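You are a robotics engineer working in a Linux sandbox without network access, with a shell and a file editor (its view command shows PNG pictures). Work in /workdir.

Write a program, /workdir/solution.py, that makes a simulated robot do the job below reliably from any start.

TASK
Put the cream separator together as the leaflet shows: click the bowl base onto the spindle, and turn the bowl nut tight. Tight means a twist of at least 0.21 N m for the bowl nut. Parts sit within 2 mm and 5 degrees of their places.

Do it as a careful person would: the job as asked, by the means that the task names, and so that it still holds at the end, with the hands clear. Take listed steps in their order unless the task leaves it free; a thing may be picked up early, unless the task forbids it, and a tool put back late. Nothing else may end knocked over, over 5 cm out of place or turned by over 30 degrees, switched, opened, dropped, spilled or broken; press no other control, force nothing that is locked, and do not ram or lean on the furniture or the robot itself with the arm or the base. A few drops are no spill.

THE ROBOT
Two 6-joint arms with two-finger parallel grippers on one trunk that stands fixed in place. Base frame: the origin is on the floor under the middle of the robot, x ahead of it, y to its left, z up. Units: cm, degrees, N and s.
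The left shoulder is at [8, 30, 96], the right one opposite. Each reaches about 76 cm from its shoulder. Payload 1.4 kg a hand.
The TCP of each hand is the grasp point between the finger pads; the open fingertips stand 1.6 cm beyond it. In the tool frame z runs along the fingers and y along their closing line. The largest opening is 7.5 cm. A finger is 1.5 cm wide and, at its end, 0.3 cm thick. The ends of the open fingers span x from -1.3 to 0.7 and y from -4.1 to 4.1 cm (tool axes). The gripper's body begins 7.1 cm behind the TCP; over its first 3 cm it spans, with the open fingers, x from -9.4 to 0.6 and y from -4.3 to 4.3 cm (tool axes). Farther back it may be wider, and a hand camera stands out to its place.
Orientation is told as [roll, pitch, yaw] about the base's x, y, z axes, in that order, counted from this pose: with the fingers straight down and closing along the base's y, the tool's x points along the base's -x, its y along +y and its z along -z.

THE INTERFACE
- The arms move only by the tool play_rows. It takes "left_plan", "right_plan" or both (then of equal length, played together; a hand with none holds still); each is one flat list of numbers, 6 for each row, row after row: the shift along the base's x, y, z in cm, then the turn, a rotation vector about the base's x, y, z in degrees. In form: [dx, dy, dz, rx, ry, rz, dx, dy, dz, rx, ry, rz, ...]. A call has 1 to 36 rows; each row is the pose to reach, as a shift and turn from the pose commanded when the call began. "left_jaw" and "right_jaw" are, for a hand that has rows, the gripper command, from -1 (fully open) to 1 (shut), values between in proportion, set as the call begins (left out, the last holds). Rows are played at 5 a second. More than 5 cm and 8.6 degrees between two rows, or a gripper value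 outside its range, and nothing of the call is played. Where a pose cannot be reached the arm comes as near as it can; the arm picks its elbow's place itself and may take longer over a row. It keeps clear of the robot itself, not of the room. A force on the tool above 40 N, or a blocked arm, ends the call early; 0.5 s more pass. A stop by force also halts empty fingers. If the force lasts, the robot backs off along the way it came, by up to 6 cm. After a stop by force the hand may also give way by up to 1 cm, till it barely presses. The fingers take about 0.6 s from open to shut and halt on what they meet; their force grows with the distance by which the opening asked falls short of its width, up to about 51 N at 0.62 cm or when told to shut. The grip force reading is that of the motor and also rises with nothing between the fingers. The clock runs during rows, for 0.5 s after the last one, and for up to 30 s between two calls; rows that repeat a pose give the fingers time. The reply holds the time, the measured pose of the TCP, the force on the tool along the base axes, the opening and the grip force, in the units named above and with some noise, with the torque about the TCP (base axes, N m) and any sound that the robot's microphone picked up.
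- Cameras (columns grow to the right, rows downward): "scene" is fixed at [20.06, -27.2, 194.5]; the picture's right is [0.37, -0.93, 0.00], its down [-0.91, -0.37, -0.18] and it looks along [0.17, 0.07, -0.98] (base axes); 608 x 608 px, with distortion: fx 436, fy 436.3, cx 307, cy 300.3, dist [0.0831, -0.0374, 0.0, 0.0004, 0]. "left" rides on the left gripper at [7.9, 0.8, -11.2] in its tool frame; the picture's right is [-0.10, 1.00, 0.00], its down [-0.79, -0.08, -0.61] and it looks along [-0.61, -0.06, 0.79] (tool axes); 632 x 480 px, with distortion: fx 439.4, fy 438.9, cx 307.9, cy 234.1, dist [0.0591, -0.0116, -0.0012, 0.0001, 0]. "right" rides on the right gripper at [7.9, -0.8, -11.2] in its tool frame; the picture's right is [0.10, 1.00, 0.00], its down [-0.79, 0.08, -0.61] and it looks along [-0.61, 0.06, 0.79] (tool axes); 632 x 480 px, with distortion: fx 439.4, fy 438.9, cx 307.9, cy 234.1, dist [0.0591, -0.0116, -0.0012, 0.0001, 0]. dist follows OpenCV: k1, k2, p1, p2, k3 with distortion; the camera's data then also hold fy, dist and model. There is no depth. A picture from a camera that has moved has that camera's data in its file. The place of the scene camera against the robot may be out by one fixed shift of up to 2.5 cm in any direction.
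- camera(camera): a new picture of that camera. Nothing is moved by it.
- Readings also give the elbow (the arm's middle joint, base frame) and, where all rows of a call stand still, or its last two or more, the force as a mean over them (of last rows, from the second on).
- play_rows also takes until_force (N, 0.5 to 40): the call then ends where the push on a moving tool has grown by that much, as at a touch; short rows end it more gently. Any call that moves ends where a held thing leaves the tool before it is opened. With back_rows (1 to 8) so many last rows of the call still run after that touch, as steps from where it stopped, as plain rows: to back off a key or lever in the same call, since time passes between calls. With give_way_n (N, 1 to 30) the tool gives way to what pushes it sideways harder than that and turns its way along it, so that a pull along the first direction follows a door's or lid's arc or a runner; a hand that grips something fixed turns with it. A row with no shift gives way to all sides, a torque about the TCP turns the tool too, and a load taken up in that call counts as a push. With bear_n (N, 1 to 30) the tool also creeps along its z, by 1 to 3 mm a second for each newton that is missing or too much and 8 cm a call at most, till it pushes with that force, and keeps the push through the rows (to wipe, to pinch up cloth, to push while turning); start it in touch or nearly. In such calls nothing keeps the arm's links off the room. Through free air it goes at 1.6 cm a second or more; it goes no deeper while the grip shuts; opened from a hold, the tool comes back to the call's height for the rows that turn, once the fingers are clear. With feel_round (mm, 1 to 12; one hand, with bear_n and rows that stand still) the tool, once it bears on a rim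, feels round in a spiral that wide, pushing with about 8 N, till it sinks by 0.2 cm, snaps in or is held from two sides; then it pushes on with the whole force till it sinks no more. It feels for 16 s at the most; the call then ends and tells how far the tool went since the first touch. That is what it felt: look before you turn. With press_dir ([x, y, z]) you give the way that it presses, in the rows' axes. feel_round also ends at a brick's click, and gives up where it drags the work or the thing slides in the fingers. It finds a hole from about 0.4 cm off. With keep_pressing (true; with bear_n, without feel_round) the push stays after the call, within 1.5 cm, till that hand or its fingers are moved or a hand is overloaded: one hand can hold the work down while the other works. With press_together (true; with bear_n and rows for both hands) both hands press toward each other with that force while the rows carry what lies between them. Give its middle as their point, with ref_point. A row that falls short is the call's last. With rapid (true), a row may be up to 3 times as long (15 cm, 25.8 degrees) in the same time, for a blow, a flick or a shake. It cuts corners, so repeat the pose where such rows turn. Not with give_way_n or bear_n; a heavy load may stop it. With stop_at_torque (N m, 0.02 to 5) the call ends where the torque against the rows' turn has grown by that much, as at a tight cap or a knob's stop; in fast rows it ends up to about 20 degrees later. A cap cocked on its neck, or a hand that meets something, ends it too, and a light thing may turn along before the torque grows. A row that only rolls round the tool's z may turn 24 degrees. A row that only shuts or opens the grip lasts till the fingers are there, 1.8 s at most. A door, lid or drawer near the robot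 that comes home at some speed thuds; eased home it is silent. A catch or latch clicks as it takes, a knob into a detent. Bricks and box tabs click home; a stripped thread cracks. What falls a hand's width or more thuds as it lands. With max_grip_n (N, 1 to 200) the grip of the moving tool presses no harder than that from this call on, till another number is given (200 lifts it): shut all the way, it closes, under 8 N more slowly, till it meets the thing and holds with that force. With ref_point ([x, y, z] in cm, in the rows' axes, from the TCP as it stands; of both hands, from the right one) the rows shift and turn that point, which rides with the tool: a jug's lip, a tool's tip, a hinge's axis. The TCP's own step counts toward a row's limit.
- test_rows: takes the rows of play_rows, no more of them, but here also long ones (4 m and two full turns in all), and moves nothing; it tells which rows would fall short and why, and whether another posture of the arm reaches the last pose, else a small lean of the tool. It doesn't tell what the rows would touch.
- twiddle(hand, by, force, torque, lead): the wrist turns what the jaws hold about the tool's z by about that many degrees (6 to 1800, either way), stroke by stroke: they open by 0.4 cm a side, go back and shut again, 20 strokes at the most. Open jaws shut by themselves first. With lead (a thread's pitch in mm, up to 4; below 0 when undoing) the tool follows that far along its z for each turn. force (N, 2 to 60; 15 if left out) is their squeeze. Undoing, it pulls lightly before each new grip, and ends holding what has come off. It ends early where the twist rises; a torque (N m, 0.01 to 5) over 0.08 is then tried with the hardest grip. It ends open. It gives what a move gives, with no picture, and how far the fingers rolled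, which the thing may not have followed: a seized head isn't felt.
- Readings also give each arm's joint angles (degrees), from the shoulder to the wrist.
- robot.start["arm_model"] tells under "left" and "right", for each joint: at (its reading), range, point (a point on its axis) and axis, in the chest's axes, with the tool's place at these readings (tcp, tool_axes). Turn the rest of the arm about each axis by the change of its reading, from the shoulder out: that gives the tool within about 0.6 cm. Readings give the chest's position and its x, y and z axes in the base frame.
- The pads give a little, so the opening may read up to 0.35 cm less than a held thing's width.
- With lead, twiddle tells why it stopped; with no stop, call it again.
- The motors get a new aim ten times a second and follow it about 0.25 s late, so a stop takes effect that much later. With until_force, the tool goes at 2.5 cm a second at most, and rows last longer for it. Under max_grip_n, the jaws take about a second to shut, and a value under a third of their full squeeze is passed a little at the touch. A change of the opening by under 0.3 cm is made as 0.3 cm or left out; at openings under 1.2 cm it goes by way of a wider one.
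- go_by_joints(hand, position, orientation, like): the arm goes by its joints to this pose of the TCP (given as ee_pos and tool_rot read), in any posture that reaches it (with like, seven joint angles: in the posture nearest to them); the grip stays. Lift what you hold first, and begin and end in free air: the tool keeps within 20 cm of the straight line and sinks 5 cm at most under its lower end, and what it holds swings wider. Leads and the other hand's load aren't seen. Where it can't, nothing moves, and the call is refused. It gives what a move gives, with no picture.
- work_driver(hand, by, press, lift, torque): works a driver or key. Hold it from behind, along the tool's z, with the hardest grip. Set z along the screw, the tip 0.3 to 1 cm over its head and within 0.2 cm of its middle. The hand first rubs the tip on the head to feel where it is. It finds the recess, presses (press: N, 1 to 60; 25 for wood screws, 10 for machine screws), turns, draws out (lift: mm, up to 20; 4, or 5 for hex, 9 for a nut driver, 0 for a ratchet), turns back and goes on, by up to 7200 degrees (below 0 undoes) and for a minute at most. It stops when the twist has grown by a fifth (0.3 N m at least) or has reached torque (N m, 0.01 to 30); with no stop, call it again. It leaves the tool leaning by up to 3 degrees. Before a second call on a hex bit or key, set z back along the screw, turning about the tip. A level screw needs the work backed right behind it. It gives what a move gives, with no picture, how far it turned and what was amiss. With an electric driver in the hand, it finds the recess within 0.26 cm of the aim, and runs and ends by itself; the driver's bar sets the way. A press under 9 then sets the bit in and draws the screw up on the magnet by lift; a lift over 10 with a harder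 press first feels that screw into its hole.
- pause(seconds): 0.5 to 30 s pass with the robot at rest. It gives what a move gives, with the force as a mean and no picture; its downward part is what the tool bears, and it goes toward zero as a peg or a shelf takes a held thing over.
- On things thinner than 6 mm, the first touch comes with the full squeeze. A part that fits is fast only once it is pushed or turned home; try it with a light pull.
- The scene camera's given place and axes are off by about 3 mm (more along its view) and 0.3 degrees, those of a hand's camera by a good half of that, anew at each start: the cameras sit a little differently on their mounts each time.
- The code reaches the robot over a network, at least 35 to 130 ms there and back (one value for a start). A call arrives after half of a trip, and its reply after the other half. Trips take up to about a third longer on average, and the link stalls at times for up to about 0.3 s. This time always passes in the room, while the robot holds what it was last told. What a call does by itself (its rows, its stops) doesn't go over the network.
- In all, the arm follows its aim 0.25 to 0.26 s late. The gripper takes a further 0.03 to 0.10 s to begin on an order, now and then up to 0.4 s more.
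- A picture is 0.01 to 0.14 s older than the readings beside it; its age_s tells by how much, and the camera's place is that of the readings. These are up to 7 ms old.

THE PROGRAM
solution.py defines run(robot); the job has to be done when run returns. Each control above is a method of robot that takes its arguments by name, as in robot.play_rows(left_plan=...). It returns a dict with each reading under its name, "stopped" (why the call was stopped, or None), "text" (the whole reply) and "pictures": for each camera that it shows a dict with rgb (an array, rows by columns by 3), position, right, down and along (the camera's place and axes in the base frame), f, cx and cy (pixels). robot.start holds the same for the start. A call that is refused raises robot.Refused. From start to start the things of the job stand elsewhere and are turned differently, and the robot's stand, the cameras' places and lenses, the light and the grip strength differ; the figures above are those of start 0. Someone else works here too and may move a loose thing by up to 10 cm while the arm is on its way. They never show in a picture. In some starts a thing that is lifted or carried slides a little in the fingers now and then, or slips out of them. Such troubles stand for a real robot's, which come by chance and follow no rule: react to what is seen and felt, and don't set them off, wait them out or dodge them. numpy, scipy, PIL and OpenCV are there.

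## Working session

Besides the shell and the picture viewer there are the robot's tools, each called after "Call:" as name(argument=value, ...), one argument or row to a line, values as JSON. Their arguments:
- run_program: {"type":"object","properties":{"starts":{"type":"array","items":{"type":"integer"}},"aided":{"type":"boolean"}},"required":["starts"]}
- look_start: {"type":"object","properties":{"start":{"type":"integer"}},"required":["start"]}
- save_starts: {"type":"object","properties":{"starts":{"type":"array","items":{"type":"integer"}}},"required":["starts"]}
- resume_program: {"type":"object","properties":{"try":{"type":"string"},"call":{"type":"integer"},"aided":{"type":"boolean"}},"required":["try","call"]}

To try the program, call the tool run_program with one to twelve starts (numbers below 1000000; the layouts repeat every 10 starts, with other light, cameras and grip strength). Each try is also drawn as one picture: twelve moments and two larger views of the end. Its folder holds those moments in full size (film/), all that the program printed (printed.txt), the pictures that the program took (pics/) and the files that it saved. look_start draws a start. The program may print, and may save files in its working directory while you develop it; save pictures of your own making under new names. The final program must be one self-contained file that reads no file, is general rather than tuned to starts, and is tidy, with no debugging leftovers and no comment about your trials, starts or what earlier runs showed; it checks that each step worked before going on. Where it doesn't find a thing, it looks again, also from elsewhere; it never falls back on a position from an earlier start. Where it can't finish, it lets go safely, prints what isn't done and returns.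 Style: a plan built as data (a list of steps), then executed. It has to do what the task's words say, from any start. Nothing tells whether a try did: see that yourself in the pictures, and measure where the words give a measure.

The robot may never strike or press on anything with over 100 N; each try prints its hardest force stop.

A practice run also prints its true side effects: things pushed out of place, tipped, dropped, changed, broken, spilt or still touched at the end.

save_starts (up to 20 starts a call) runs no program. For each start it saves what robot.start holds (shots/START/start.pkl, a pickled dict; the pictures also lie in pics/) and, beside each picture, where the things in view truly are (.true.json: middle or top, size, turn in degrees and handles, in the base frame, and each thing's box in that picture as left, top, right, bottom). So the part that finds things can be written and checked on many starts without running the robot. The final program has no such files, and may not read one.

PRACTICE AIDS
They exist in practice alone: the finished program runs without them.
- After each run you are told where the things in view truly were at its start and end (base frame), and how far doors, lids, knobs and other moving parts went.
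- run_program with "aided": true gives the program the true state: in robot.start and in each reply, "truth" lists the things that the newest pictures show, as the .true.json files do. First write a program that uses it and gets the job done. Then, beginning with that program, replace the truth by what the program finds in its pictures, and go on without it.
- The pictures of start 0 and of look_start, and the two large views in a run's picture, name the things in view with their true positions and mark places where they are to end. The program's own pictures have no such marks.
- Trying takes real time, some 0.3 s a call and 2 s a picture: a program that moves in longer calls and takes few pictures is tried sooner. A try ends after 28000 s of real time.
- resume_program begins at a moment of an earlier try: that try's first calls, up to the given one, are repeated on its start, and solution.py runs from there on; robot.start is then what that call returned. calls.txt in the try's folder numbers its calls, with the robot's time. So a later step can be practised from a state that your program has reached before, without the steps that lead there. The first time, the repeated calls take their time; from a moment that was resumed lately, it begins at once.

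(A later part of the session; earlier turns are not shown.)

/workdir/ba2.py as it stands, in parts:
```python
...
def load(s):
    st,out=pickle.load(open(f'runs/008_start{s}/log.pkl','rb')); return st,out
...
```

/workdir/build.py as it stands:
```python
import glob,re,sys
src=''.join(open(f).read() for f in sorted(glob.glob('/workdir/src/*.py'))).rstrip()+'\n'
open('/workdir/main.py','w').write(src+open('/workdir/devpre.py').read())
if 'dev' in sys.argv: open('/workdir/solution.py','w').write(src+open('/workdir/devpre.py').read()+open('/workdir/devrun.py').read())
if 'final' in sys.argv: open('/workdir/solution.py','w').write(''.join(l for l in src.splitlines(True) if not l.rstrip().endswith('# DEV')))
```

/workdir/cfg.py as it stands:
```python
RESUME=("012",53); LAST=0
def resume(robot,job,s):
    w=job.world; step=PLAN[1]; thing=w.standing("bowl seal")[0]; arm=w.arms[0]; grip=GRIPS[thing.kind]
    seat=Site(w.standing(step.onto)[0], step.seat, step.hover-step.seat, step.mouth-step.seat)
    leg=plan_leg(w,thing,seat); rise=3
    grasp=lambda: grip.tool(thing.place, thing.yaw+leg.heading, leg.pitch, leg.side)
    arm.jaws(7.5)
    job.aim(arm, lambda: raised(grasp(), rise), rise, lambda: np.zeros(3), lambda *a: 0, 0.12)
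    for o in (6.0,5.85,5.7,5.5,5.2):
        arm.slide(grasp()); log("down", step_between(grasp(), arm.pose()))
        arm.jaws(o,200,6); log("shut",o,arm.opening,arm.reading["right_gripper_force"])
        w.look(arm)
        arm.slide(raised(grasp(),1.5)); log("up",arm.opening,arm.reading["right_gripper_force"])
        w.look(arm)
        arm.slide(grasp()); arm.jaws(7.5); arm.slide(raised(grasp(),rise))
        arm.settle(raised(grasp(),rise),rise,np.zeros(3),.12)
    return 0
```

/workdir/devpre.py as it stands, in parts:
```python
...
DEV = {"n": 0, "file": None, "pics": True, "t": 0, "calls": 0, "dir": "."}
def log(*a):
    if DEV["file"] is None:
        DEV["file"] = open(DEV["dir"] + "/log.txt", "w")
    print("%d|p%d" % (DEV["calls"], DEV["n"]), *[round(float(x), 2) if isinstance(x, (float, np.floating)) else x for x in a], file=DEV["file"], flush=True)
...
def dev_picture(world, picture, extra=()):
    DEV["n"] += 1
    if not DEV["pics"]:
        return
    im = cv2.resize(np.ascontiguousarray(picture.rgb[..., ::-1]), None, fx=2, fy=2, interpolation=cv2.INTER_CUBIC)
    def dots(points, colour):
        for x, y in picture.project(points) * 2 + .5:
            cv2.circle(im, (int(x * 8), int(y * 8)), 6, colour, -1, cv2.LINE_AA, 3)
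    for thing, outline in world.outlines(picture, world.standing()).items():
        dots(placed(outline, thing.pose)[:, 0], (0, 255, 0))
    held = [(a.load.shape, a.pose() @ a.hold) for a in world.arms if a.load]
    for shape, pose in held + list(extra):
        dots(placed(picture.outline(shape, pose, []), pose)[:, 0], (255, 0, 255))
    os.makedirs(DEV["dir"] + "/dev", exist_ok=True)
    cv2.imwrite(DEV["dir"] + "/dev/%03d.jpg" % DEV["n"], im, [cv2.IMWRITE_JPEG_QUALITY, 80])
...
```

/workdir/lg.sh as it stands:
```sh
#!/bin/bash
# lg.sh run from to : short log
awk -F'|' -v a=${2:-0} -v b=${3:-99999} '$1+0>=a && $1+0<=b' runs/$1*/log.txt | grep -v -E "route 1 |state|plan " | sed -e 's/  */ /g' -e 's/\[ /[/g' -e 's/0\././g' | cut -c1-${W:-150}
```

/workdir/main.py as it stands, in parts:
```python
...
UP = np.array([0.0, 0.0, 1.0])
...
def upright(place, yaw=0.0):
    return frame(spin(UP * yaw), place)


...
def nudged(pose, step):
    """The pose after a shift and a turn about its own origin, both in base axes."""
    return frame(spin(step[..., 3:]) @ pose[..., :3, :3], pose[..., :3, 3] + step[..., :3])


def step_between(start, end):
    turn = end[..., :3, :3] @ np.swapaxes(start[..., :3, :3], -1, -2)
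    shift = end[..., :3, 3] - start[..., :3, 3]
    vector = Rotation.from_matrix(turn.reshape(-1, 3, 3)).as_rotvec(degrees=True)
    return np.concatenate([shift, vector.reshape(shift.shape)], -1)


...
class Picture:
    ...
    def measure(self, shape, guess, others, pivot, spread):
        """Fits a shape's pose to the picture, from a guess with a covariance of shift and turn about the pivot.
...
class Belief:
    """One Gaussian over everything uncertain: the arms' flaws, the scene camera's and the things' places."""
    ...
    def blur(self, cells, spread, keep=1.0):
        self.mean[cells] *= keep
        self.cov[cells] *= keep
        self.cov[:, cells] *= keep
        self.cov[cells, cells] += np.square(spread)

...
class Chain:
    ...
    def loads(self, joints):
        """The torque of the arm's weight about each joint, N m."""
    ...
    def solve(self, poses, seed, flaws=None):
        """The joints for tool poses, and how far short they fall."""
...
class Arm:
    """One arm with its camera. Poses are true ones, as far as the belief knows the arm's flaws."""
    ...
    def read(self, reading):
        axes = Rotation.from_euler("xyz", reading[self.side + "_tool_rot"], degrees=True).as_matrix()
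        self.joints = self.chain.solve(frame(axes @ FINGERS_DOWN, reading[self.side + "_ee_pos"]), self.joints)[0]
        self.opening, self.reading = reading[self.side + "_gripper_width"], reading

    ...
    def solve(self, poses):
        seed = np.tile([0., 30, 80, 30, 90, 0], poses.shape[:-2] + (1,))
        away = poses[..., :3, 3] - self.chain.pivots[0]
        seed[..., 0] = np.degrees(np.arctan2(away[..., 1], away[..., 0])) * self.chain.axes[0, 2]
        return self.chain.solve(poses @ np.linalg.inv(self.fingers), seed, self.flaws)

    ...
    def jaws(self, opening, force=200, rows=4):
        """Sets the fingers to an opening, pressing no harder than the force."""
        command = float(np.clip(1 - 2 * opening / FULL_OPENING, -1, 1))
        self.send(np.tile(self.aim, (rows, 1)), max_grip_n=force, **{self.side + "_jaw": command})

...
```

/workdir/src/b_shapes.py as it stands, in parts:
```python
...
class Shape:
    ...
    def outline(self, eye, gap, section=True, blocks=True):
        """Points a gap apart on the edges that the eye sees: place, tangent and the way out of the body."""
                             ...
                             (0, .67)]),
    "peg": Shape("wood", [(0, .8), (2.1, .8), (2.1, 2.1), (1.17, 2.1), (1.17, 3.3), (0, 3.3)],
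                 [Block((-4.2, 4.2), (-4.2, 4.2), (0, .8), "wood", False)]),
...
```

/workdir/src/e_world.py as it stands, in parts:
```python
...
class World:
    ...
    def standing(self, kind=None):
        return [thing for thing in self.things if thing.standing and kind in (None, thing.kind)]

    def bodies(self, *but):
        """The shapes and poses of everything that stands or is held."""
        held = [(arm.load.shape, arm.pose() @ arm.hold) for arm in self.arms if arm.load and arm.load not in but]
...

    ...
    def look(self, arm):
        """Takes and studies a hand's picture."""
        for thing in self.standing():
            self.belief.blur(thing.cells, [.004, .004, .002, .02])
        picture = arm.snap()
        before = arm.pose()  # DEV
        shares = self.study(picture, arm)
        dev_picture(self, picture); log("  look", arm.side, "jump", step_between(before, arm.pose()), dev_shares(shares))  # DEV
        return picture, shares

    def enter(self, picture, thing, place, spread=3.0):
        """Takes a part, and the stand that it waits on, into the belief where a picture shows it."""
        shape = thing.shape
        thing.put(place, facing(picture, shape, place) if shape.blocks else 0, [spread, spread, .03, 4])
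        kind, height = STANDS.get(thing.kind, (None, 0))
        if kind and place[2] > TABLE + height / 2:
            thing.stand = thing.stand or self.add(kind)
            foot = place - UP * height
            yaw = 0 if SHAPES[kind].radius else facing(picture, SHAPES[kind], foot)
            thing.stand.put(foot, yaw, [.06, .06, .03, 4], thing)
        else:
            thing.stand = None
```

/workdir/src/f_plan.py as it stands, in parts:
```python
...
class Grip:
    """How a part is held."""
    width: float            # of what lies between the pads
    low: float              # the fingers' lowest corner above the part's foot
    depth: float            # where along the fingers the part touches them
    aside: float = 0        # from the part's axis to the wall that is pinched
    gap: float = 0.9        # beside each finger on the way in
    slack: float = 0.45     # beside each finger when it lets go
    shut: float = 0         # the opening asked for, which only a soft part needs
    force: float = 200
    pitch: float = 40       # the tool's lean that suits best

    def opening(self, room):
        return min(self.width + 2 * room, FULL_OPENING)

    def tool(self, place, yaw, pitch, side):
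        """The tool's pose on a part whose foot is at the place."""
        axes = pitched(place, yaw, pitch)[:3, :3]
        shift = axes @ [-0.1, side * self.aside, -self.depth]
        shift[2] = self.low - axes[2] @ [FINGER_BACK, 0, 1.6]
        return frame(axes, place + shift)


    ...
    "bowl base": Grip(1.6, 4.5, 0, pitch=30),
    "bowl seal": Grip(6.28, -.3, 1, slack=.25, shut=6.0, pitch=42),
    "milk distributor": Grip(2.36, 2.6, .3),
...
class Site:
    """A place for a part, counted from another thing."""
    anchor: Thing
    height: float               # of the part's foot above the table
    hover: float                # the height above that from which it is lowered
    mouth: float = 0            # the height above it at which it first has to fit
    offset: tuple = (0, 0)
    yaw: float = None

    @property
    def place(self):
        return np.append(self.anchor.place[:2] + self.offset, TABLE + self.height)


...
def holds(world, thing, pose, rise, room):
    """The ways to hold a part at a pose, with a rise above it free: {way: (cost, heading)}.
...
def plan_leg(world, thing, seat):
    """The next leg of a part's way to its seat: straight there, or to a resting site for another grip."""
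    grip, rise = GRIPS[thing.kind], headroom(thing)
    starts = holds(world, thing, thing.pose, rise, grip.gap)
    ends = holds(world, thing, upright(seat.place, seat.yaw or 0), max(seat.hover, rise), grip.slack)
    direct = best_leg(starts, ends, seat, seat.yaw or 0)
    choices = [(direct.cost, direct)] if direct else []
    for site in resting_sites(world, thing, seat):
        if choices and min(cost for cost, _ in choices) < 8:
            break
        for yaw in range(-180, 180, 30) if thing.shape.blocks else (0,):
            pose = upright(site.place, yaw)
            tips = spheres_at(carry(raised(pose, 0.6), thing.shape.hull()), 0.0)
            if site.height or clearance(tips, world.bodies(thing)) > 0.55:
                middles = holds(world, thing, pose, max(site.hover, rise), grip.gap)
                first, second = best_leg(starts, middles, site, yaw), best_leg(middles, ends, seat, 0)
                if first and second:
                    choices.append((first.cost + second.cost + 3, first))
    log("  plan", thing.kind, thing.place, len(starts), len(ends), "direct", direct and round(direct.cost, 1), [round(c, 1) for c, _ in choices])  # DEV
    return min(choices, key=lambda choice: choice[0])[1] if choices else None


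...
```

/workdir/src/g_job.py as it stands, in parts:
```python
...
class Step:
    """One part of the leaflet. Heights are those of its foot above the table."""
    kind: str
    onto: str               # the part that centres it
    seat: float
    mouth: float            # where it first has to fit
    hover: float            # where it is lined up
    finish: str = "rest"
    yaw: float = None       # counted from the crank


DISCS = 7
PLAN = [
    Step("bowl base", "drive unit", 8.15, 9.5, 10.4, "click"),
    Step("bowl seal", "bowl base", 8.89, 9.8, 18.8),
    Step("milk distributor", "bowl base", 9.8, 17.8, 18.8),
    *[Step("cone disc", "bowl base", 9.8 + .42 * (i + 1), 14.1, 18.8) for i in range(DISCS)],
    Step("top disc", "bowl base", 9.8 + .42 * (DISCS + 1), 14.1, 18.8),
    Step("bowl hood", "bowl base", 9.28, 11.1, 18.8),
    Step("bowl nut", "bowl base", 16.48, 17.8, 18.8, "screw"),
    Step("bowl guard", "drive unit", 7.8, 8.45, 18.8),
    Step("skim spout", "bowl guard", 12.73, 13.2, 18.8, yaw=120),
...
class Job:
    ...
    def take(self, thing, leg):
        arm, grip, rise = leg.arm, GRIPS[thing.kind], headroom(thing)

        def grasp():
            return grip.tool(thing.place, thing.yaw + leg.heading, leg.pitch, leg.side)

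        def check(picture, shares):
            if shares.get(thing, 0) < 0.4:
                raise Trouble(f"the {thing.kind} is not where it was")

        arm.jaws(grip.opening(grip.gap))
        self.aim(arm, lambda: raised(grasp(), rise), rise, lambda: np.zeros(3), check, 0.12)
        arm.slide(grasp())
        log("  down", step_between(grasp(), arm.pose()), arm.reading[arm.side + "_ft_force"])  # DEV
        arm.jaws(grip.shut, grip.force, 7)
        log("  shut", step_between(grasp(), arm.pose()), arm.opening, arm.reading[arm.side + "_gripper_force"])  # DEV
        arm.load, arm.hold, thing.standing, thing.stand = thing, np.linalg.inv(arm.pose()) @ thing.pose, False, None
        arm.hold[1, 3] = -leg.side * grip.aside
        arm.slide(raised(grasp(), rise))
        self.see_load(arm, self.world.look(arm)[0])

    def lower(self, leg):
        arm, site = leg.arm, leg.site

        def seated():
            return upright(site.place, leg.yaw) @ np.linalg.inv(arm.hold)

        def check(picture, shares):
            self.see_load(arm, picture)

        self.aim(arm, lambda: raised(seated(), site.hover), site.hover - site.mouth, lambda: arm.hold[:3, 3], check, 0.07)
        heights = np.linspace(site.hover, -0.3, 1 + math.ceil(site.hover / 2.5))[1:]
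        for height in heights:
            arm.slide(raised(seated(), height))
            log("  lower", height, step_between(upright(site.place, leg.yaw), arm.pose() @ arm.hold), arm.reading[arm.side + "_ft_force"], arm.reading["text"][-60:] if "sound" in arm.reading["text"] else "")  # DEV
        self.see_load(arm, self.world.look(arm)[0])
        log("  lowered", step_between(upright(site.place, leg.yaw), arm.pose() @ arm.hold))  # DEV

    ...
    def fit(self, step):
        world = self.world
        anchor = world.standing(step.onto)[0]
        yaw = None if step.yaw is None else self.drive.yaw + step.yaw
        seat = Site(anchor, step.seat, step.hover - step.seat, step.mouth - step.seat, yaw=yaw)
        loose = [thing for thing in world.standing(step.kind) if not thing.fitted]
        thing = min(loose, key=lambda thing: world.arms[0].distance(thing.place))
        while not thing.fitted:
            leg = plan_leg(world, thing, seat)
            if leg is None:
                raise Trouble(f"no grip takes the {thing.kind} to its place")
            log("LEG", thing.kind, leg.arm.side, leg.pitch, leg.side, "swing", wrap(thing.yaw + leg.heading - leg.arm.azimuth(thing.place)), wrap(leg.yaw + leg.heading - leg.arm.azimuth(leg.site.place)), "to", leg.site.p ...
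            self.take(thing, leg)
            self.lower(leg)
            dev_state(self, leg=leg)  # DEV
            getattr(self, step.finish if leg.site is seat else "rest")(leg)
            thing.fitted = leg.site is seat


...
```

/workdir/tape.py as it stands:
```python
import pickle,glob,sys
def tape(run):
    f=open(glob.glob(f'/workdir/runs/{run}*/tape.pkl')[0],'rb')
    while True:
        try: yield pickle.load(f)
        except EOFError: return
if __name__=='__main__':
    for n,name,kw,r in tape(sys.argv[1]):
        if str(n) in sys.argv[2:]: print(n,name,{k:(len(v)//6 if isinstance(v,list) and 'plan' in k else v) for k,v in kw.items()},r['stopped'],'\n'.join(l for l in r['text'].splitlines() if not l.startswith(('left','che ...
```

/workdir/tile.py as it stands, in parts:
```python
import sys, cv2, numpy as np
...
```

View /workdir/v/t.jpg

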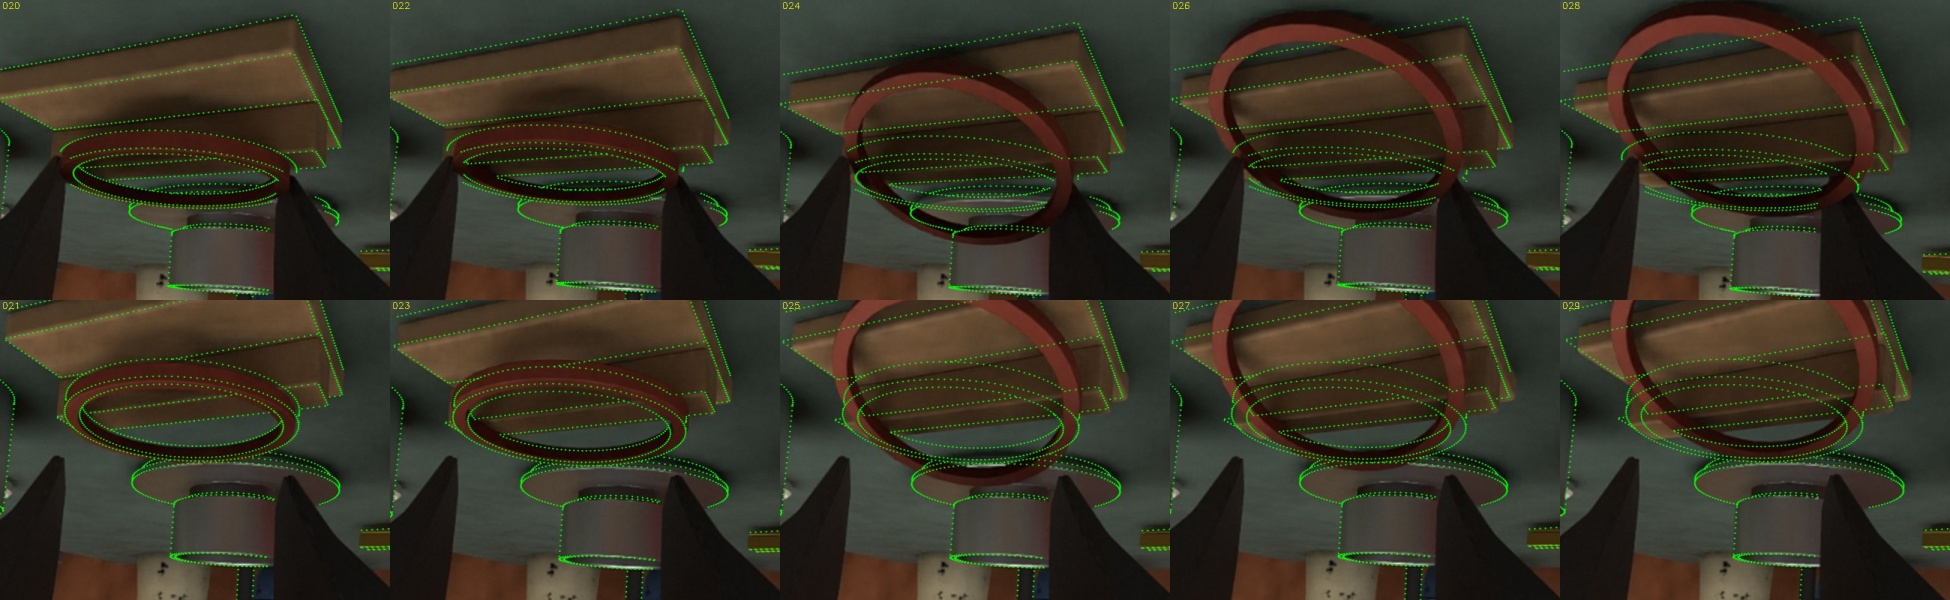

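```bash
cd /workdir && cat > shapefit.py <<'E'
"""fit(run, picnums, kind, make, p0): refit a shape's parameters on recorded pictures (poses from devpre's poses.pkl)"""
E
rm shapefit.py; python3 - <<'E'
import re
s=open('/workdir/src/b_shapes.py').read()
s=s.replace('[(0, .8), (2.1, .8), (2.1, 2.1), (1.17, 2.1), (1.17, 3.3), (0, 3.3)]','[(0, .8), (1.47, .8), (1.47, 2.85), (1.17, 2.85), (1.17, 3.3), (0, 3.3)]')
open('/workdir/src/b_shapes.py','w').write(s)
s=open('/workdir/src/f_plan.py').read()
s=s.replace('Grip(6.28, -.3, 1, slack=.25, shut=6.0, pitch=42)','Grip(.39, -.15, 1.2, aside=2.945, gap=.65, slack=.45, force=15)')
s=s.replace("    shut: float = 0         # the opening asked for, which only a soft part needs\n","")
s=s.replace("    offset: tuple = (0, 0)\n","    drop: float = 0             # the height above it at which the fingers have to let go\n    offset: tuple = (0, 0)\n")
s=s.replace("ends = holds(world, thing, upright(seat.place, seat.yaw or 0), max(seat.hover, rise), grip.slack)","ends = holds(world, thing, upright(seat.place + seat.drop * UP, seat.yaw or 0), max(seat.hover - seat.drop, rise), grip.slack)")
open('/workdir/src/f_plan.py','w').write(s)
s=open('/workdir/src/g_job.py').read()
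s=s.replace("arm.jaws(grip.shut, grip.force, 7)","arm.jaws(0, grip.force, 7)")
i=s.index('PLAN = ['); j=s.index('    Step("bowl guard"')
s=s[:i]+'''PLAN = [
    Step("bowl base", "drive unit", 8.24, 9.5, 10.4, "click"),
    Step("bowl seal", "bowl base", 8.98, 10.3, 18.9, drop=1.25),
    Step("milk distributor", "bowl base", 9.92, 17.9, 18.9),
    *[Step("cone disc", "bowl base", 10.37 + .425 * i, 14.2, 18.9) for i in range(DISCS)],
    Step("top disc", "bowl base", 10.37 + .425 * DISCS, 14.2, 18.9),
    Step("bowl hood", "bowl base", 9.37, 11.2, 18.9),
    Step("bowl nut", "bowl base", 16.57, 17.9, 18.9, "screw"),
'''+s[j:]
s=s.replace("    yaw: float = None       # counted from the crank\n","    yaw: float = None       # counted from the crank\n    drop: float = 0         # how far above its seat the fingers have to let it go\n")
s=s.replace("step.mouth - step.seat, yaw=yaw)","step.mouth - step.seat, step.drop, yaw=yaw)")
s=s.replace("np.linspace(site.hover, -0.3,","np.linspace(site.hover, site.drop or -0.3,")
open('/workdir/src/g_job.py','w').write(s)

s=open('/workdir/src/e_world.py').read()
s=s.replace('''        dev_picture(self, picture); log("  look"''','''        for thing in [thing for thing, share in shares.items() if share < 0.55 and not thing.fitted]:
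            shares[thing] = self.follow(picture, thing, shares[thing])
        dev_picture(self, picture); log("  look"''')
s=s.replace('''    def enter(self''','''    def follow(self, picture, thing, share):
        """Looks for a loose thing close to where it was, in case it has been nudged."""
        others = self.bodies(thing)
        if thing.kind == "drive unit" or len(picture.outline(thing.shape, thing.pose, others)) < 80:
            return share
        pose, better = picture.measure(thing.shape, thing.pose, others, thing.place,
                                       np.diag(np.square([.4, .4, .01, .05, .05, 5])))
        if better < max(0.6, share + 0.15):
            return share
        step = step_between(thing.pose, pose)
        log("  nudged", thing.kind, step, share, better)  # DEV
        for moved in [other for other in self.standing() if thing in (other, other.stand) or other is thing.stand]:
            self.belief.mean[moved.cells] += [*step[:2], 0, step[5] * (moved is thing)]
            self.belief.blur(moved.cells, [.15, .15, .01, 1.5])
        return better

    def enter(self''')
open('/workdir/src/e_world.py','w').write(s)
s=open('/workdir/devpre.py').read()
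s=s.replace('''    if not DEV["pics"]:
        return
''','''    with open(DEV["dir"] + "/poses.pkl", "ab") as f:
        pickle.dump((DEV["calls"], DEV["n"], picture.pose, picture.free[::2, ::2].tobytes() if 0 else None, [(t.kind, t.pose, t.fitted) for t in world.standing()],
                     [(a.side, a.pose(), a.opening, a.load and a.load.kind, a.hold) for a in world.arms]), f)
    if not DEV["pics"]:
        return
''')
open('/workdir/devpre.py','w').write(s)
E
python3 build.py dev; echo 'LAST=12' > cfg.py
```

```text
(no output)
```

Call:
run_program(
  starts=[32],
)

```text
start 32: the program ran to its end; ended at 464 s after 216 calls; force stops 0; side effects: sep board is still touched; sep disc6 is still touched; picture: runs/015_start32/film.png
truly, at the start (base frame, cm): bowl seal middle [43.5, -38.0, 76.2], turned -90.0 degrees; milk distributor middle [48.2, -12.0, 76.7], turned -88.0 degrees; cone disc middle [42.5, 23.4, 76.7], turned -89.0 degrees; cone disc middle [42.7, 15.2, 76.7], turned -89.0 degrees; cone disc middle [42.9, 7.0, 76.7], turned -89.0 degrees; cone disc middle [43.1, -1.2, 76.7], turned -89.0 degrees; cone disc middle [50.7, 23.6, 76.7], turned -89.0 degrees; cone disc middle [50.9, 15.4, 76.7], turned -89.0 degrees; cone disc middle [51.1, 7.2, 76.7], turned -89.0 degrees; top disc middle [51.3, -1.0, 77.6], turned -89.0 degrees; bowl hood middle [43.2, -48.2, 77.6], turned -121.0 degrees; bowl guard middle [54.4, -28.1, 76.7], turned -98.0 degrees; skim spout middle [67.4, 6.5, 75.2], turned 73.0 degrees; cream spout middle [70.6, -29.3, 75.2], turned -73.0 degrees; float chamber middle [57.5, -41.5, 76.2], turned -90.0 degrees; milk float middle [54.0, -57.5, 75.0], turned -101.0 degrees
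truly, at the end (base frame, cm): bowl seal middle [58.6, -13.1, 83.7], turned -39.0 degrees; milk distributor middle [58.5, -13.0, 86.6], turned -88.0 degrees; cone disc middle [42.1, 23.5, 76.7], turned -87.0 degrees; cone disc middle [58.6, -13.0, 85.8], turned -116.0 degrees; cone disc middle [58.6, -13.0, 85.4], turned -111.0 degrees; cone disc middle [58.5, -13.0, 85.0], turned -111.0 degrees; cone disc middle [50.3, 23.8, 76.7], turned -87.0 degrees; cone disc middle [50.9, 15.1, 77.4], turned -87.0 degrees; cone disc middle [58.6, -13.0, 86.2], turned -87.0 degrees; top disc middle [51.1, -0.8, 77.6], turned -88.0 degrees; bowl hood middle [43.2, -48.2, 77.6], turned -121.0 degrees; bowl guard middle [54.4, -28.1, 76.7], turned -98.0 degrees; skim spout middle [67.4, 6.5, 75.2], turned 73.0 degrees; cream spout middle [70.6, -29.3, 75.2], turned -73.0 degrees; float chamber middle [57.5, -41.5, 76.2], turned -90.0 degrees; milk float middle [54.0, -57.5, 75.0], turned -101.0 degrees
^^^^^^^^^^^^
  File "solution.py", line 920, in send
    raise Stopped(why)
<run_path>.Stopped: stopped in row 1 (right hand): the held thing left the tool; the commanded pose is now the measured one

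real 560 calls 216 pics 61
```

```bash
cd /workdir && ./lg.sh 015 53 85 | grep -v -E "settle|aim"; ./lg.sh 015 86 999 | grep -E "LEG|lowered|left |shut|STOP|SHORT|nudged|Trouble"
```

```text
55|p19 look right jump [.05 -.16 .02 -.02 -.03 -. ] nut76 guar100 crea64 seal98 stan62 hood76 stop86 cham77
57|p20 look right jump [. .03 -.06 .02 .02 .05] nut71 guar97 crea66 seal98 stan78 hood79 stop84 cham73
58|p20 down [.04 .05 -.03 .04 -.11 .08] [.3, -.7, 1.3]
59|p20 shut [-.02 .01 -.12 -.13 -.11 .04] .35 14.8
61|p21 look right jump [.02 .08 -.03 .02 .03 .1 ] nut73 guar96 crea60 stan76 hood74 stop83 cham76
61|p21 load .87 moved [.14 .01 -.06 -1.14 .12 .81] tilt 1.76 opening .35
61|p21 route 2 .01
64|p22 look right jump [.04 -.1 .03 -.02 -.02 -.1 ] base80 skim53
64|p22 load .84 moved [-.02 -. -.01 -.4 -.11 .41] tilt 1.02 opening .35
71|p23 look right jump [-. .01 .01 .02 -.01 .01] base80 skim56
71|p23 load .89 moved [-.02 -. -.03 -.54 -.09 .51] tilt .92 opening .35
72|p23 lower 7.75 [.02 -.01 7.91 .91 -.06 .01] [-.5, .9, .9] 
73|p23 lower 5.58 [.04 -.11 5.51 .85 .14 -.09] [-.6, .3, -.6] 
74|p23 lower 3.42 [.01 -.14 3.36 .84 .15 -.09] [.7, .0, .2] 
75|p23 lower 1.25 [.39 -.08 1.72 1.03 -.92 -.24] [1.4, -.6, -.2] 
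76|p24 look right jump [.01 .13 .03 -.04 -.11 .13] crea75 base79 unit54 skim66
76|p24 load .92 moved [-. -. -.02 -.22 -.09 .18] tilt 1.72 opening .35
76|p24 lowered [.37 .11 1.86 1.37 -1.03 -.03]
79|p25 look right jump [. -.17 -.06 -.04 .09 -.13] crea62 seal32 base49 unit40 skim74
79|p25 left .32 [.01 -.08 -.02] .35 [-.03 -.09 . -.24 .09 -.03]
79|p25 LEG milk distributor right 40 0 swing -2.63 2.49 to [58.68 -13.36 83.92]
80|p25 route 3 .04
83|p26 look right jump [-. .02 -.01 .07 -.02 . ] top80 dist80 crea86 seal32 tank68 base60 disc92 disc80 unit67 skim69
84|p26 down [-.09 -.07 -.16 .08 .2 .11] [-.3, .0, .8]
85|p26 shut [-.12 -.11 -.19 .08 .2 .11] 2.25 49.9
98|p30 lowered [.02 -.04 .01 .07 -.25 .04]
101|p31 left .75 [.01 -.01 .02] .81 [-.04 -.05 .08 .24 -.33 .04]
101|p31 LEG cone disc right 45 0 swing 2.65 2.48 to [58.7 -13.35 84.37]
107|p32 shut [.26 .13 .23 .6 -.75 .04] 4.8 24.2
121|p36 lowered [.15 .08 .14 .26 -.43 .09]
124|p37 left .66 [-.06 .01 -.06] .75 [-.02 .05 -.03 1.16 -1.64 .09]
124|p37 LEG cone disc right 45 0 swing -4.67 2.47 to [58.7 -13.34 84.8 ]
133|p39 shut [-.02 -. .02 .17 .09 -.12] 4.82 22.0
148|p43 lowered [.15 .09 .21 .84 -.25 -.17]
151|p44 left .83 [. -.01 -.02] .86 [-.02 -.01 -.03 .06 .72 -.17]
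151|p44 LEG cone disc right 45 0 swing -.56 2.46 to [58.69 -13.33 85.22]
159|p46 shut [.06 -.03 -.04 -.04 -.07 -.04] 4.79 25.1
174|p50 lowered [.24 .14 .29 .77 -.61 -.05]
177|p51 left .57 [-.06 -.02 -.05] .68 [-.09 -.04 -.01 .29 -1.22 -.05]
177|p51 LEG cone disc right 40 0 swing -19.15 2.46 to [58.67 -13.34 85.64]
186|p53 shut [.13 -.07 -.05 .12 -.18 .01] 4.8 21.2
201|p57 lowered [.14 .09 .22 -1.76 2.81 .24]
204|p58 left .86 [. -. -.05] .84 [.02 .01 -.08 .07 .65 .2 ]
204|p58 LEG cone disc right 40 0 swing 15.02 2.45 to [58.67 -13.33 86.07]
209|p58 nudged cone disc [-.01 -.12 -. . . . ] .35 .95
209|p58 nudged peg [-.01 .1 . . -. -. ] .5 .75
209|p58 nudged cone disc [-.04 -.11 -. . . . ] .48 .75
212|p59 nudged cone disc [.01 .24 . . -. -. ] .34 .83
212|p59 nudged cone disc [.07 .08 . . . . ] .53 .79
212|p59 nudged cone disc [.03 .12 . -. . . ] .51 .79
214|p60 nudged milk tank [.14 .11 . . -. -. ] .5 .65
214|p60 nudged peg [.04 .01 . . -. -. ] .55 .76
216|p61 STOPPED stopped in row 1 (right hand): the held thing left the tool; the commanded pose is now the measured one
```

```bash
cd /workdir && ./lg.sh 015 204 216 | grep -v nudged; python3 tape.py 015 215 216;  D=runs/015_start32/dev; python3 tile.py v/t.jpg 3 0.5 $D/024.jpg $D/025.jpg $D/026.jpg $D/059.jpg $D/060.jpg $D/061.jpg
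```

```text
204|p58 look right jump [-.01 -.06 -.06 -.07 .05 -.07] dist83 crea70 seal25 tank87 base68 disc45 disc56 disc79 disc86 unit61 skim72
204|p58 left .86 [. -. -.05] .84 [.02 .01 -.08 .07 .65 .2 ]
204|p58 LEG cone disc right 40 0 swing 15.02 2.45 to [58.67 -13.33 86.07]
205|p58 route 4 .11
208|p58 settle [-.09 .1 -. ] err [-.24 .11 -.24 .23 -.47 -.07] bias [-.04 -.13 .04 -.12 -.09 -.06]
209|p59 look right jump [.12 -.01 .15 .14 -.16 -.04] tank67 disc95 peg75 disc59 peg70 disc75
209|p59 aim 0 .19
210|p59 settle [.09 .07 .42] err [-.01 -.01 .94 -.8 -.05 .1 ] bias [-.04 -.13 .04 -.12 -.09 -.06]
211|p59 settle [-.04 .09 -.13] err [-.15 .15 -.72 .84 -.28 -.11] bias [-.05 -.14 .79 -.76 -.13 .03]
212|p60 look right jump [-. -.05 -.07 -.01 . -.01] tank26 disc82 peg13 peg67 disc78 peg33 disc78
212|p60 aim 1 .28
213|p60 settle [-.01 .06 .01] err [.01 .17 -.44 .51 .19 -.15] bias [-.05 -.14 .79 -.76 -.13 .03]
214|p61 look right jump [. -. -.04 -.06 .06 -.06] tank65 disc92 peg33 peg75 disc84 peg82 disc70
214|p61 aim 2 .2
215|p61 down [-.12 -.03 .08 .17 .12 -.06] [-.7, -1.0, -.7]
216|p61 STOPPED stopped in row 1 (right hand): the held thing left the tool; the commanded pose is now the measured one
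216|p61 []
216|p61 Traceback (most recent call last):
215 play_rows {'right_plan': 8} None time_s: 462.3
right_ee_pos: [50.01, 15.98, 77.94]
right_tool_rot: [-2.2, -41.6, 62.7]
right_ft_force: [-0.7, -1.0, -0.7]
right_torque: [-0.02, 0.01, -0.02]
right_gripper_width: 6.79
right_gripper_force: 0.0
right_joint angles: [44.6, 69.8, 0.0, 48.1, 21.3, 80.3, -13.6]
right_elbow: [25.07, -11.2, 105.1]
right joints allow a turn about the tool's z of: [130.0, -100.0]
216 play_rows {'right_plan': 7, 'max_grip_n': 25, 'right_jaw': 1.0} stopped in row 1 (right hand): the held thing left the tool; the commanded pose is now the measured one time_s: 464.1
right_ee_pos: [50.08, 15.91, 77.51]
right_tool_rot: [-2.7, -41.8, 62.9]
right_ft_force: [-0.1, 0.3, -0.2]
right_mean force: [-0.41, -0.37, 0.55]
right_torque: [0.0, -0.08, -0.03]
right_gripper_width: 3.39
right_gripper_force: 23.5
right_joint angles: [44.6, 69.9, 0.0, 49.1, 20.0, 80.6, -13.7]
right_elbow: [25.07, -11.2, 105.1]
right joints allow a turn about the tool's z of: [130.0, -100.0]
stopped in row 1 (right hand): the held thing left the tool; the commanded pose is now the measured one
```

View /workdir/v/t.jpg

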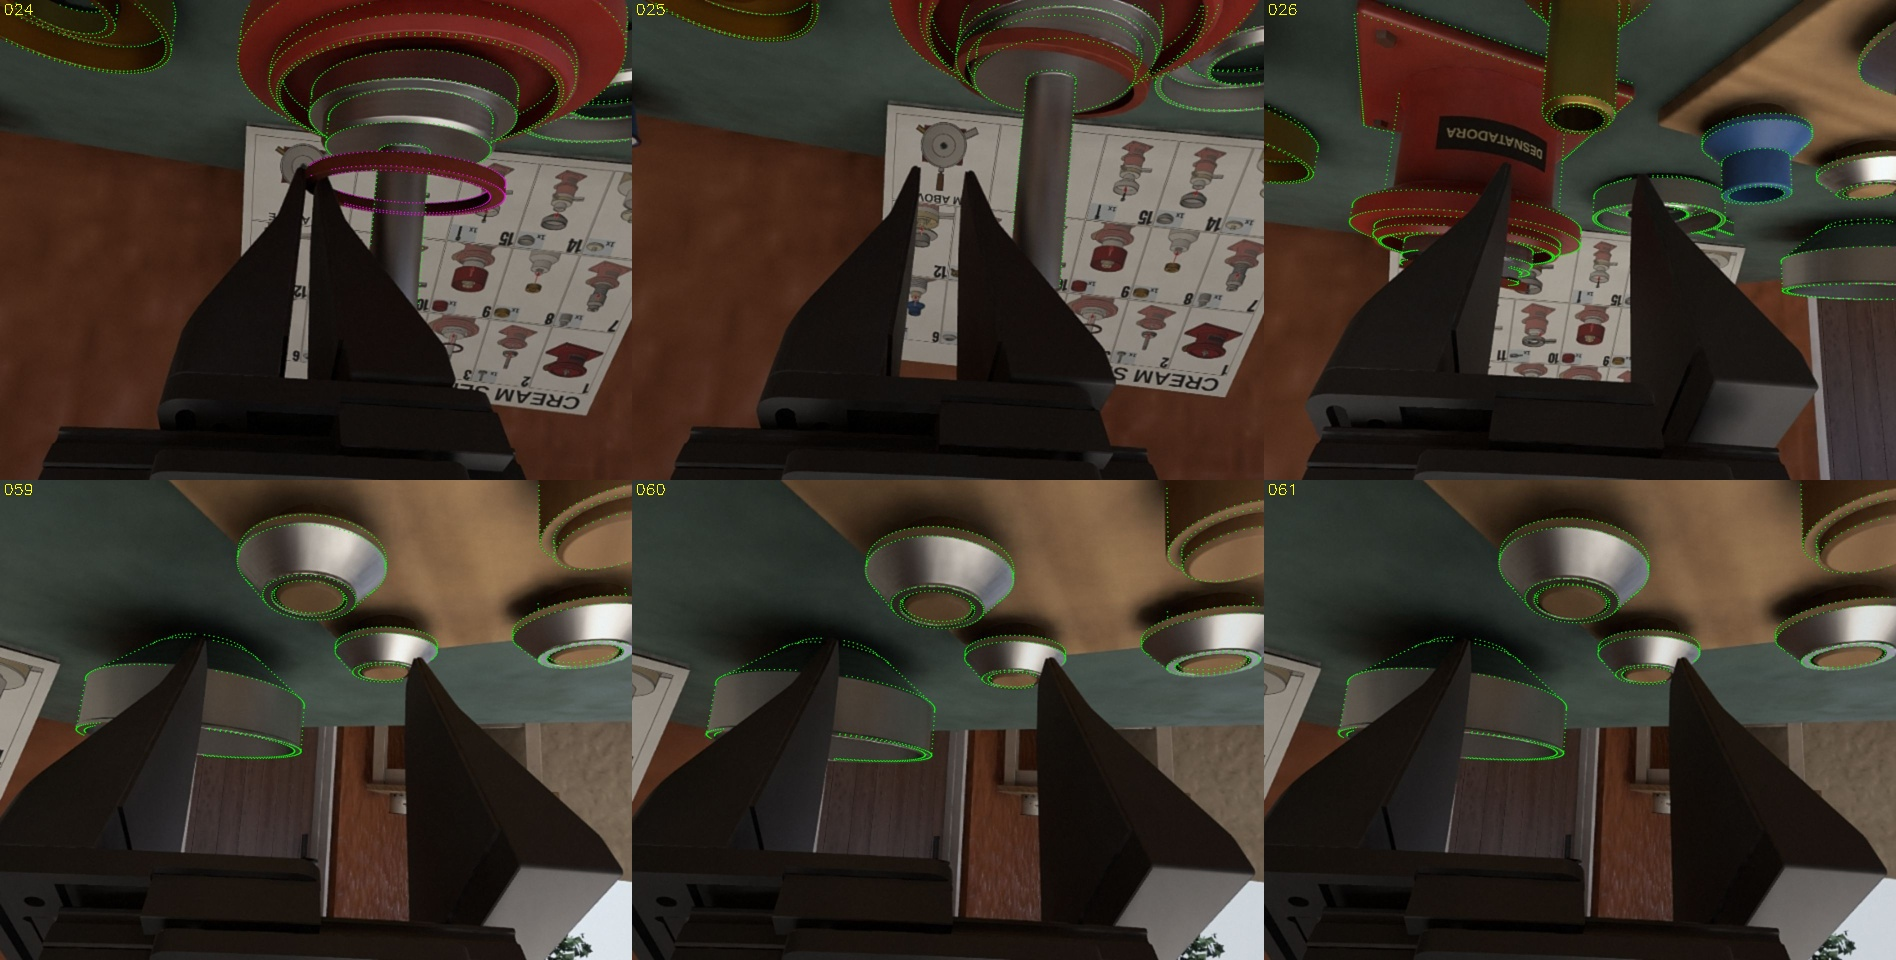

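```bash
cd /workdir && cat > t_lag.py <<'E'
import sys,pickle
from main import *
from tape import tape
st,_=pickle.load(open('runs/010_start32/log.pkl','rb'))
class R: start=st
arm=Arm(R(),'right',Belief()); aim=arm.joints.copy(); D=[]
for n,name,kw,r in tape(sys.argv[1]):
    if name=='play_rows' and 'right_plan' in kw:
        rows=np.array(kw['right_plan']).reshape(-1,6); P=nudged(arm.chain.pose(aim),rows); A=[aim]
        for p in P: A.append(arm.chain.solve(p,A[-1])[0])
        q0=arm.joints.copy(); arm.read(r); aim=A[-1]; D.append((n,np.array(A),q0,arm.joints.copy(),arm.chain.loads(aim)))
        if int(sys.argv[2])<=n<=int(sys.argv[3]): print(n,len(rows),'q',arm.joints[1:4].round(1),'daim',(A[-1]-A[0])[1:4],'last',(A[-2]-A[-3])[1:4],'dq',(arm.joints-q0)[1:4],'lag',(aim-arm.joints))
pickle.dump(D,open('v/lag.pkl','wb'))
E
python3 t_lag.py 015 62 78;  python3 t_lag.py 015 104 124
```

```text
62 18 q [28.4 79.8 24.5] daim [ 15.25 -63.79  44.38] last [0. 0. 0.] dq [ 13.81 -63.42  44.39] lag [ 0.    0.68 -0.87  0.62 -0.55 -0.38]
63 8 q [29.6 84.  19.4] daim [ 1.4   5.24 -6.13] last [ 0.28  0.92 -1.07] dq [ 1.14  4.23 -5.13] lag [ 0.35  0.94  0.15 -0.38  0.48  0.43]
65 10 q [29.8 83.7 19.7] daim [ 0.16 -0.09  0.13] last [ 0.28  0.92 -1.07] dq [ 0.24 -0.34  0.32] lag [ 0.06  0.86  0.39 -0.57  0.12  0.28]
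66 10 q [30.4 83.1 20.5] daim [ 0.19 -0.01  0.22] last [ 0.28  0.92 -1.07] dq [ 0.52 -0.62  0.77] lag [ 0.2   0.53  1.   -1.12  0.14  0.43]
67 10 q [30.1 83.7 19.6] daim [-0.17  0.36 -0.3 ] last [ 0.28  0.92 -1.07] dq [-0.21  0.64 -0.84] lag [ 0.24  0.56  0.73 -0.58  0.27  0.57]
68 10 q [30.2 83.4 20.1] daim [-0.03 -0.01  0.14] last [ 0.28  0.92 -1.07] dq [ 0.03 -0.33  0.45] lag [ 0.1   0.5   1.05 -0.89  0.1   0.24]
69 10 q [29.8 84.2 19.8] daim [-0.04  0.11 -0.03] last [ 0.28  0.92 -1.07] dq [-0.4   0.78 -0.3 ] lag [ 0.13  0.86  0.38 -0.62  0.33  0.42]
70 10 q [29.8 84.  19.9] daim [ 0.1  -0.17  0.07] last [ 0.28  0.92 -1.07] dq [-0.   -0.17  0.09] lag [ 0.15  0.96  0.39 -0.64  0.17  0.32]
72 6 q [31.  87.1 15.5] daim [ 1.22  3.13 -4.18] last [ 0.27  0.59 -0.83] dq [ 1.25  3.1  -4.36] lag [-0.03  0.93  0.42 -0.46 -0.05  0.07]
73 6 q [32.6 90.1 11.1] daim [ 1.37  2.98 -4.35] last [ 0.3   0.56 -0.86] dq [ 1.63  2.98 -4.41] lag [ 0.07  0.68  0.41 -0.4  -0.05  0.06]
74 6 q [34.3 92.7  6.9] daim [ 1.7   2.53 -4.23] last [ 0.36  0.47 -0.84] dq [ 1.63  2.59 -4.22] lag [ 0.07  0.74  0.34 -0.4  -0.05  0.06]
75 6 q [36.  94.6  2.1] daim [ 2.   2.1 -4.1] last [ 0.42  0.39 -0.81] dq [ 1.72  1.95 -4.76] lag [ 0.05  1.02  0.49  0.25 -0.28  0.01]
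77 4 q [36.2 94.6  2.2] daim [0. 0. 0.] last [0. 0. 0.] dq [0.17 0.02 0.05] lag [ 0.24  0.85  0.47  0.2  -1.04 -0.07]
78 8 q [33.3 92.5  7.1] daim [-4.49 -3.43  5.55] last [-0.37 -0.45  0.7 ] dq [-2.82 -2.17  4.97] lag [ 0.18 -0.81 -0.79  0.79 -0.42 -0.04]
104 8 q [ 29. 121. -17.] daim [ 3.91  1.4  -5.31] last [ 0.78  0.28 -1.06] dq [ 3.64  1.3  -5.18] lag [ 0.35  0.65  0.57 -0.92  0.34  0.42]
106 8 q [ 35.  121.8 -23.6] daim [ 5.83  0.87 -6.62] last [ 0.87  0.06 -0.92] dq [ 5.98  0.74 -6.62] lag [ 0.04  0.5   0.7  -0.92 -0.08  0.08]
107 7 q [ 35.  122.  -24.4] daim [0. 0. 0.] last [0. 0. 0.] dq [ 0.01  0.2  -0.71] lag [ 0.06  0.49  0.5  -0.21 -0.07  0.13]
108 8 q [ 29.  121.1 -16.9] daim [-7.4  -1.61  7.56] last [-0.79 -0.2   0.99] dq [-6.05 -0.86  7.41] lag [ 0.17 -0.87 -0.25 -0.06  0.02  0.17]
110 23 q [28.7 80.3 22.3] daim [  1.41 -41.86  40.24] last [0. 0. 0.] dq [ -0.27 -40.86  39.24] lag [-0.31  0.8  -1.25  0.94 -0.28 -0.17]
111 8 q [30.3 83.8 17.6] daim [ 1.4   5.19 -6.11] last [ 0.28  0.91 -1.07] dq [ 1.54  3.53 -4.7 ] lag [ 0.07  0.66  0.41 -0.47 -0.04  0.41]
113 10 q [30.1 84.  17.9] daim [-0.16  0.48 -0.24] last [ 0.28  0.91 -1.06] dq [-0.2   0.25  0.26] lag [ 0.4   0.7   0.64 -0.97  0.38  0.34]
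114 10 q [30.2 84.4 17.5] daim [ 0.22 -0.01  0.24] last [ 0.28  0.91 -1.06] dq [ 0.14  0.33 -0.38] lag [ 0.13  0.77  0.3  -0.35  0.29  0.28]
115 10 q [30.4 83.7 18.5] daim [ 0.08 -0.21  0.4 ] last [ 0.28  0.91 -1.06] dq [ 0.18 -0.61  1.03] lag [ 0.23  0.67  0.7  -0.98  0.25  0.32]
117 6 q [31.4 87.8 13. ] daim [ 0.85  3.98 -5.16] last [ 0.2   0.75 -1.02] dq [ 0.97  4.01 -5.48] lag [ 0.04  0.55  0.67 -0.65  0.03  0.09]
118 6 q [32.7 90.8  8.8] daim [ 1.48  2.93 -4.41] last [ 0.32  0.55 -0.87] dq [ 1.3   3.01 -4.2 ] lag [-0.01  0.73  0.59 -0.86 -0.09 -0.  ]
119 6 q [34.4 93.   4.8] daim [ 1.81  2.47 -4.29] last [ 0.39  0.46 -0.85] dq [ 1.75  2.19 -4.04] lag [ 0.02  0.8   0.87 -1.11 -0.06  0.01]
120 6 q [36.4 95.1  0.2] daim [ 2.13  2.03 -4.16] last [ 0.45  0.37 -0.82] dq [ 2.04  2.14 -4.59] lag [ 0.12  0.88  0.76 -0.68 -0.06  0.05]
122 4 q [36.5 95.1  0.2] daim [0. 0. 0.] last [0. 0. 0.] dq [ 0.03 -0.01 -0.03] lag [ 0.06  0.85  0.76 -0.65 -0.11  0.01]
123 9 q [33.3 92.3  6.5] daim [-4.79 -4.24  7.15] last [-0.35 -0.52  0.81] dq [-3.18 -2.8   6.29] lag [ 0.04 -0.75 -0.68  0.21 -0.04  0.02]
```

```bash
cd /workdir && ls runs/015_start32/film; python3 -c "
import cv2
im=cv2.imread('runs/015_start32/film.png'); print(im.shape); h=im.shape[0]; cv2.imwrite('v/t.jpg',im[int(h*.55):])"
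```

```text
00_0s.png
01_38s.png
02_55s.png
03_79s.png
04_108s.png
05_138s.png
06_166s.png
07_212s.png
08_265s.png
09_335s.png
10_394s.png
11_464s.png
(1000, 1280, 3)
```

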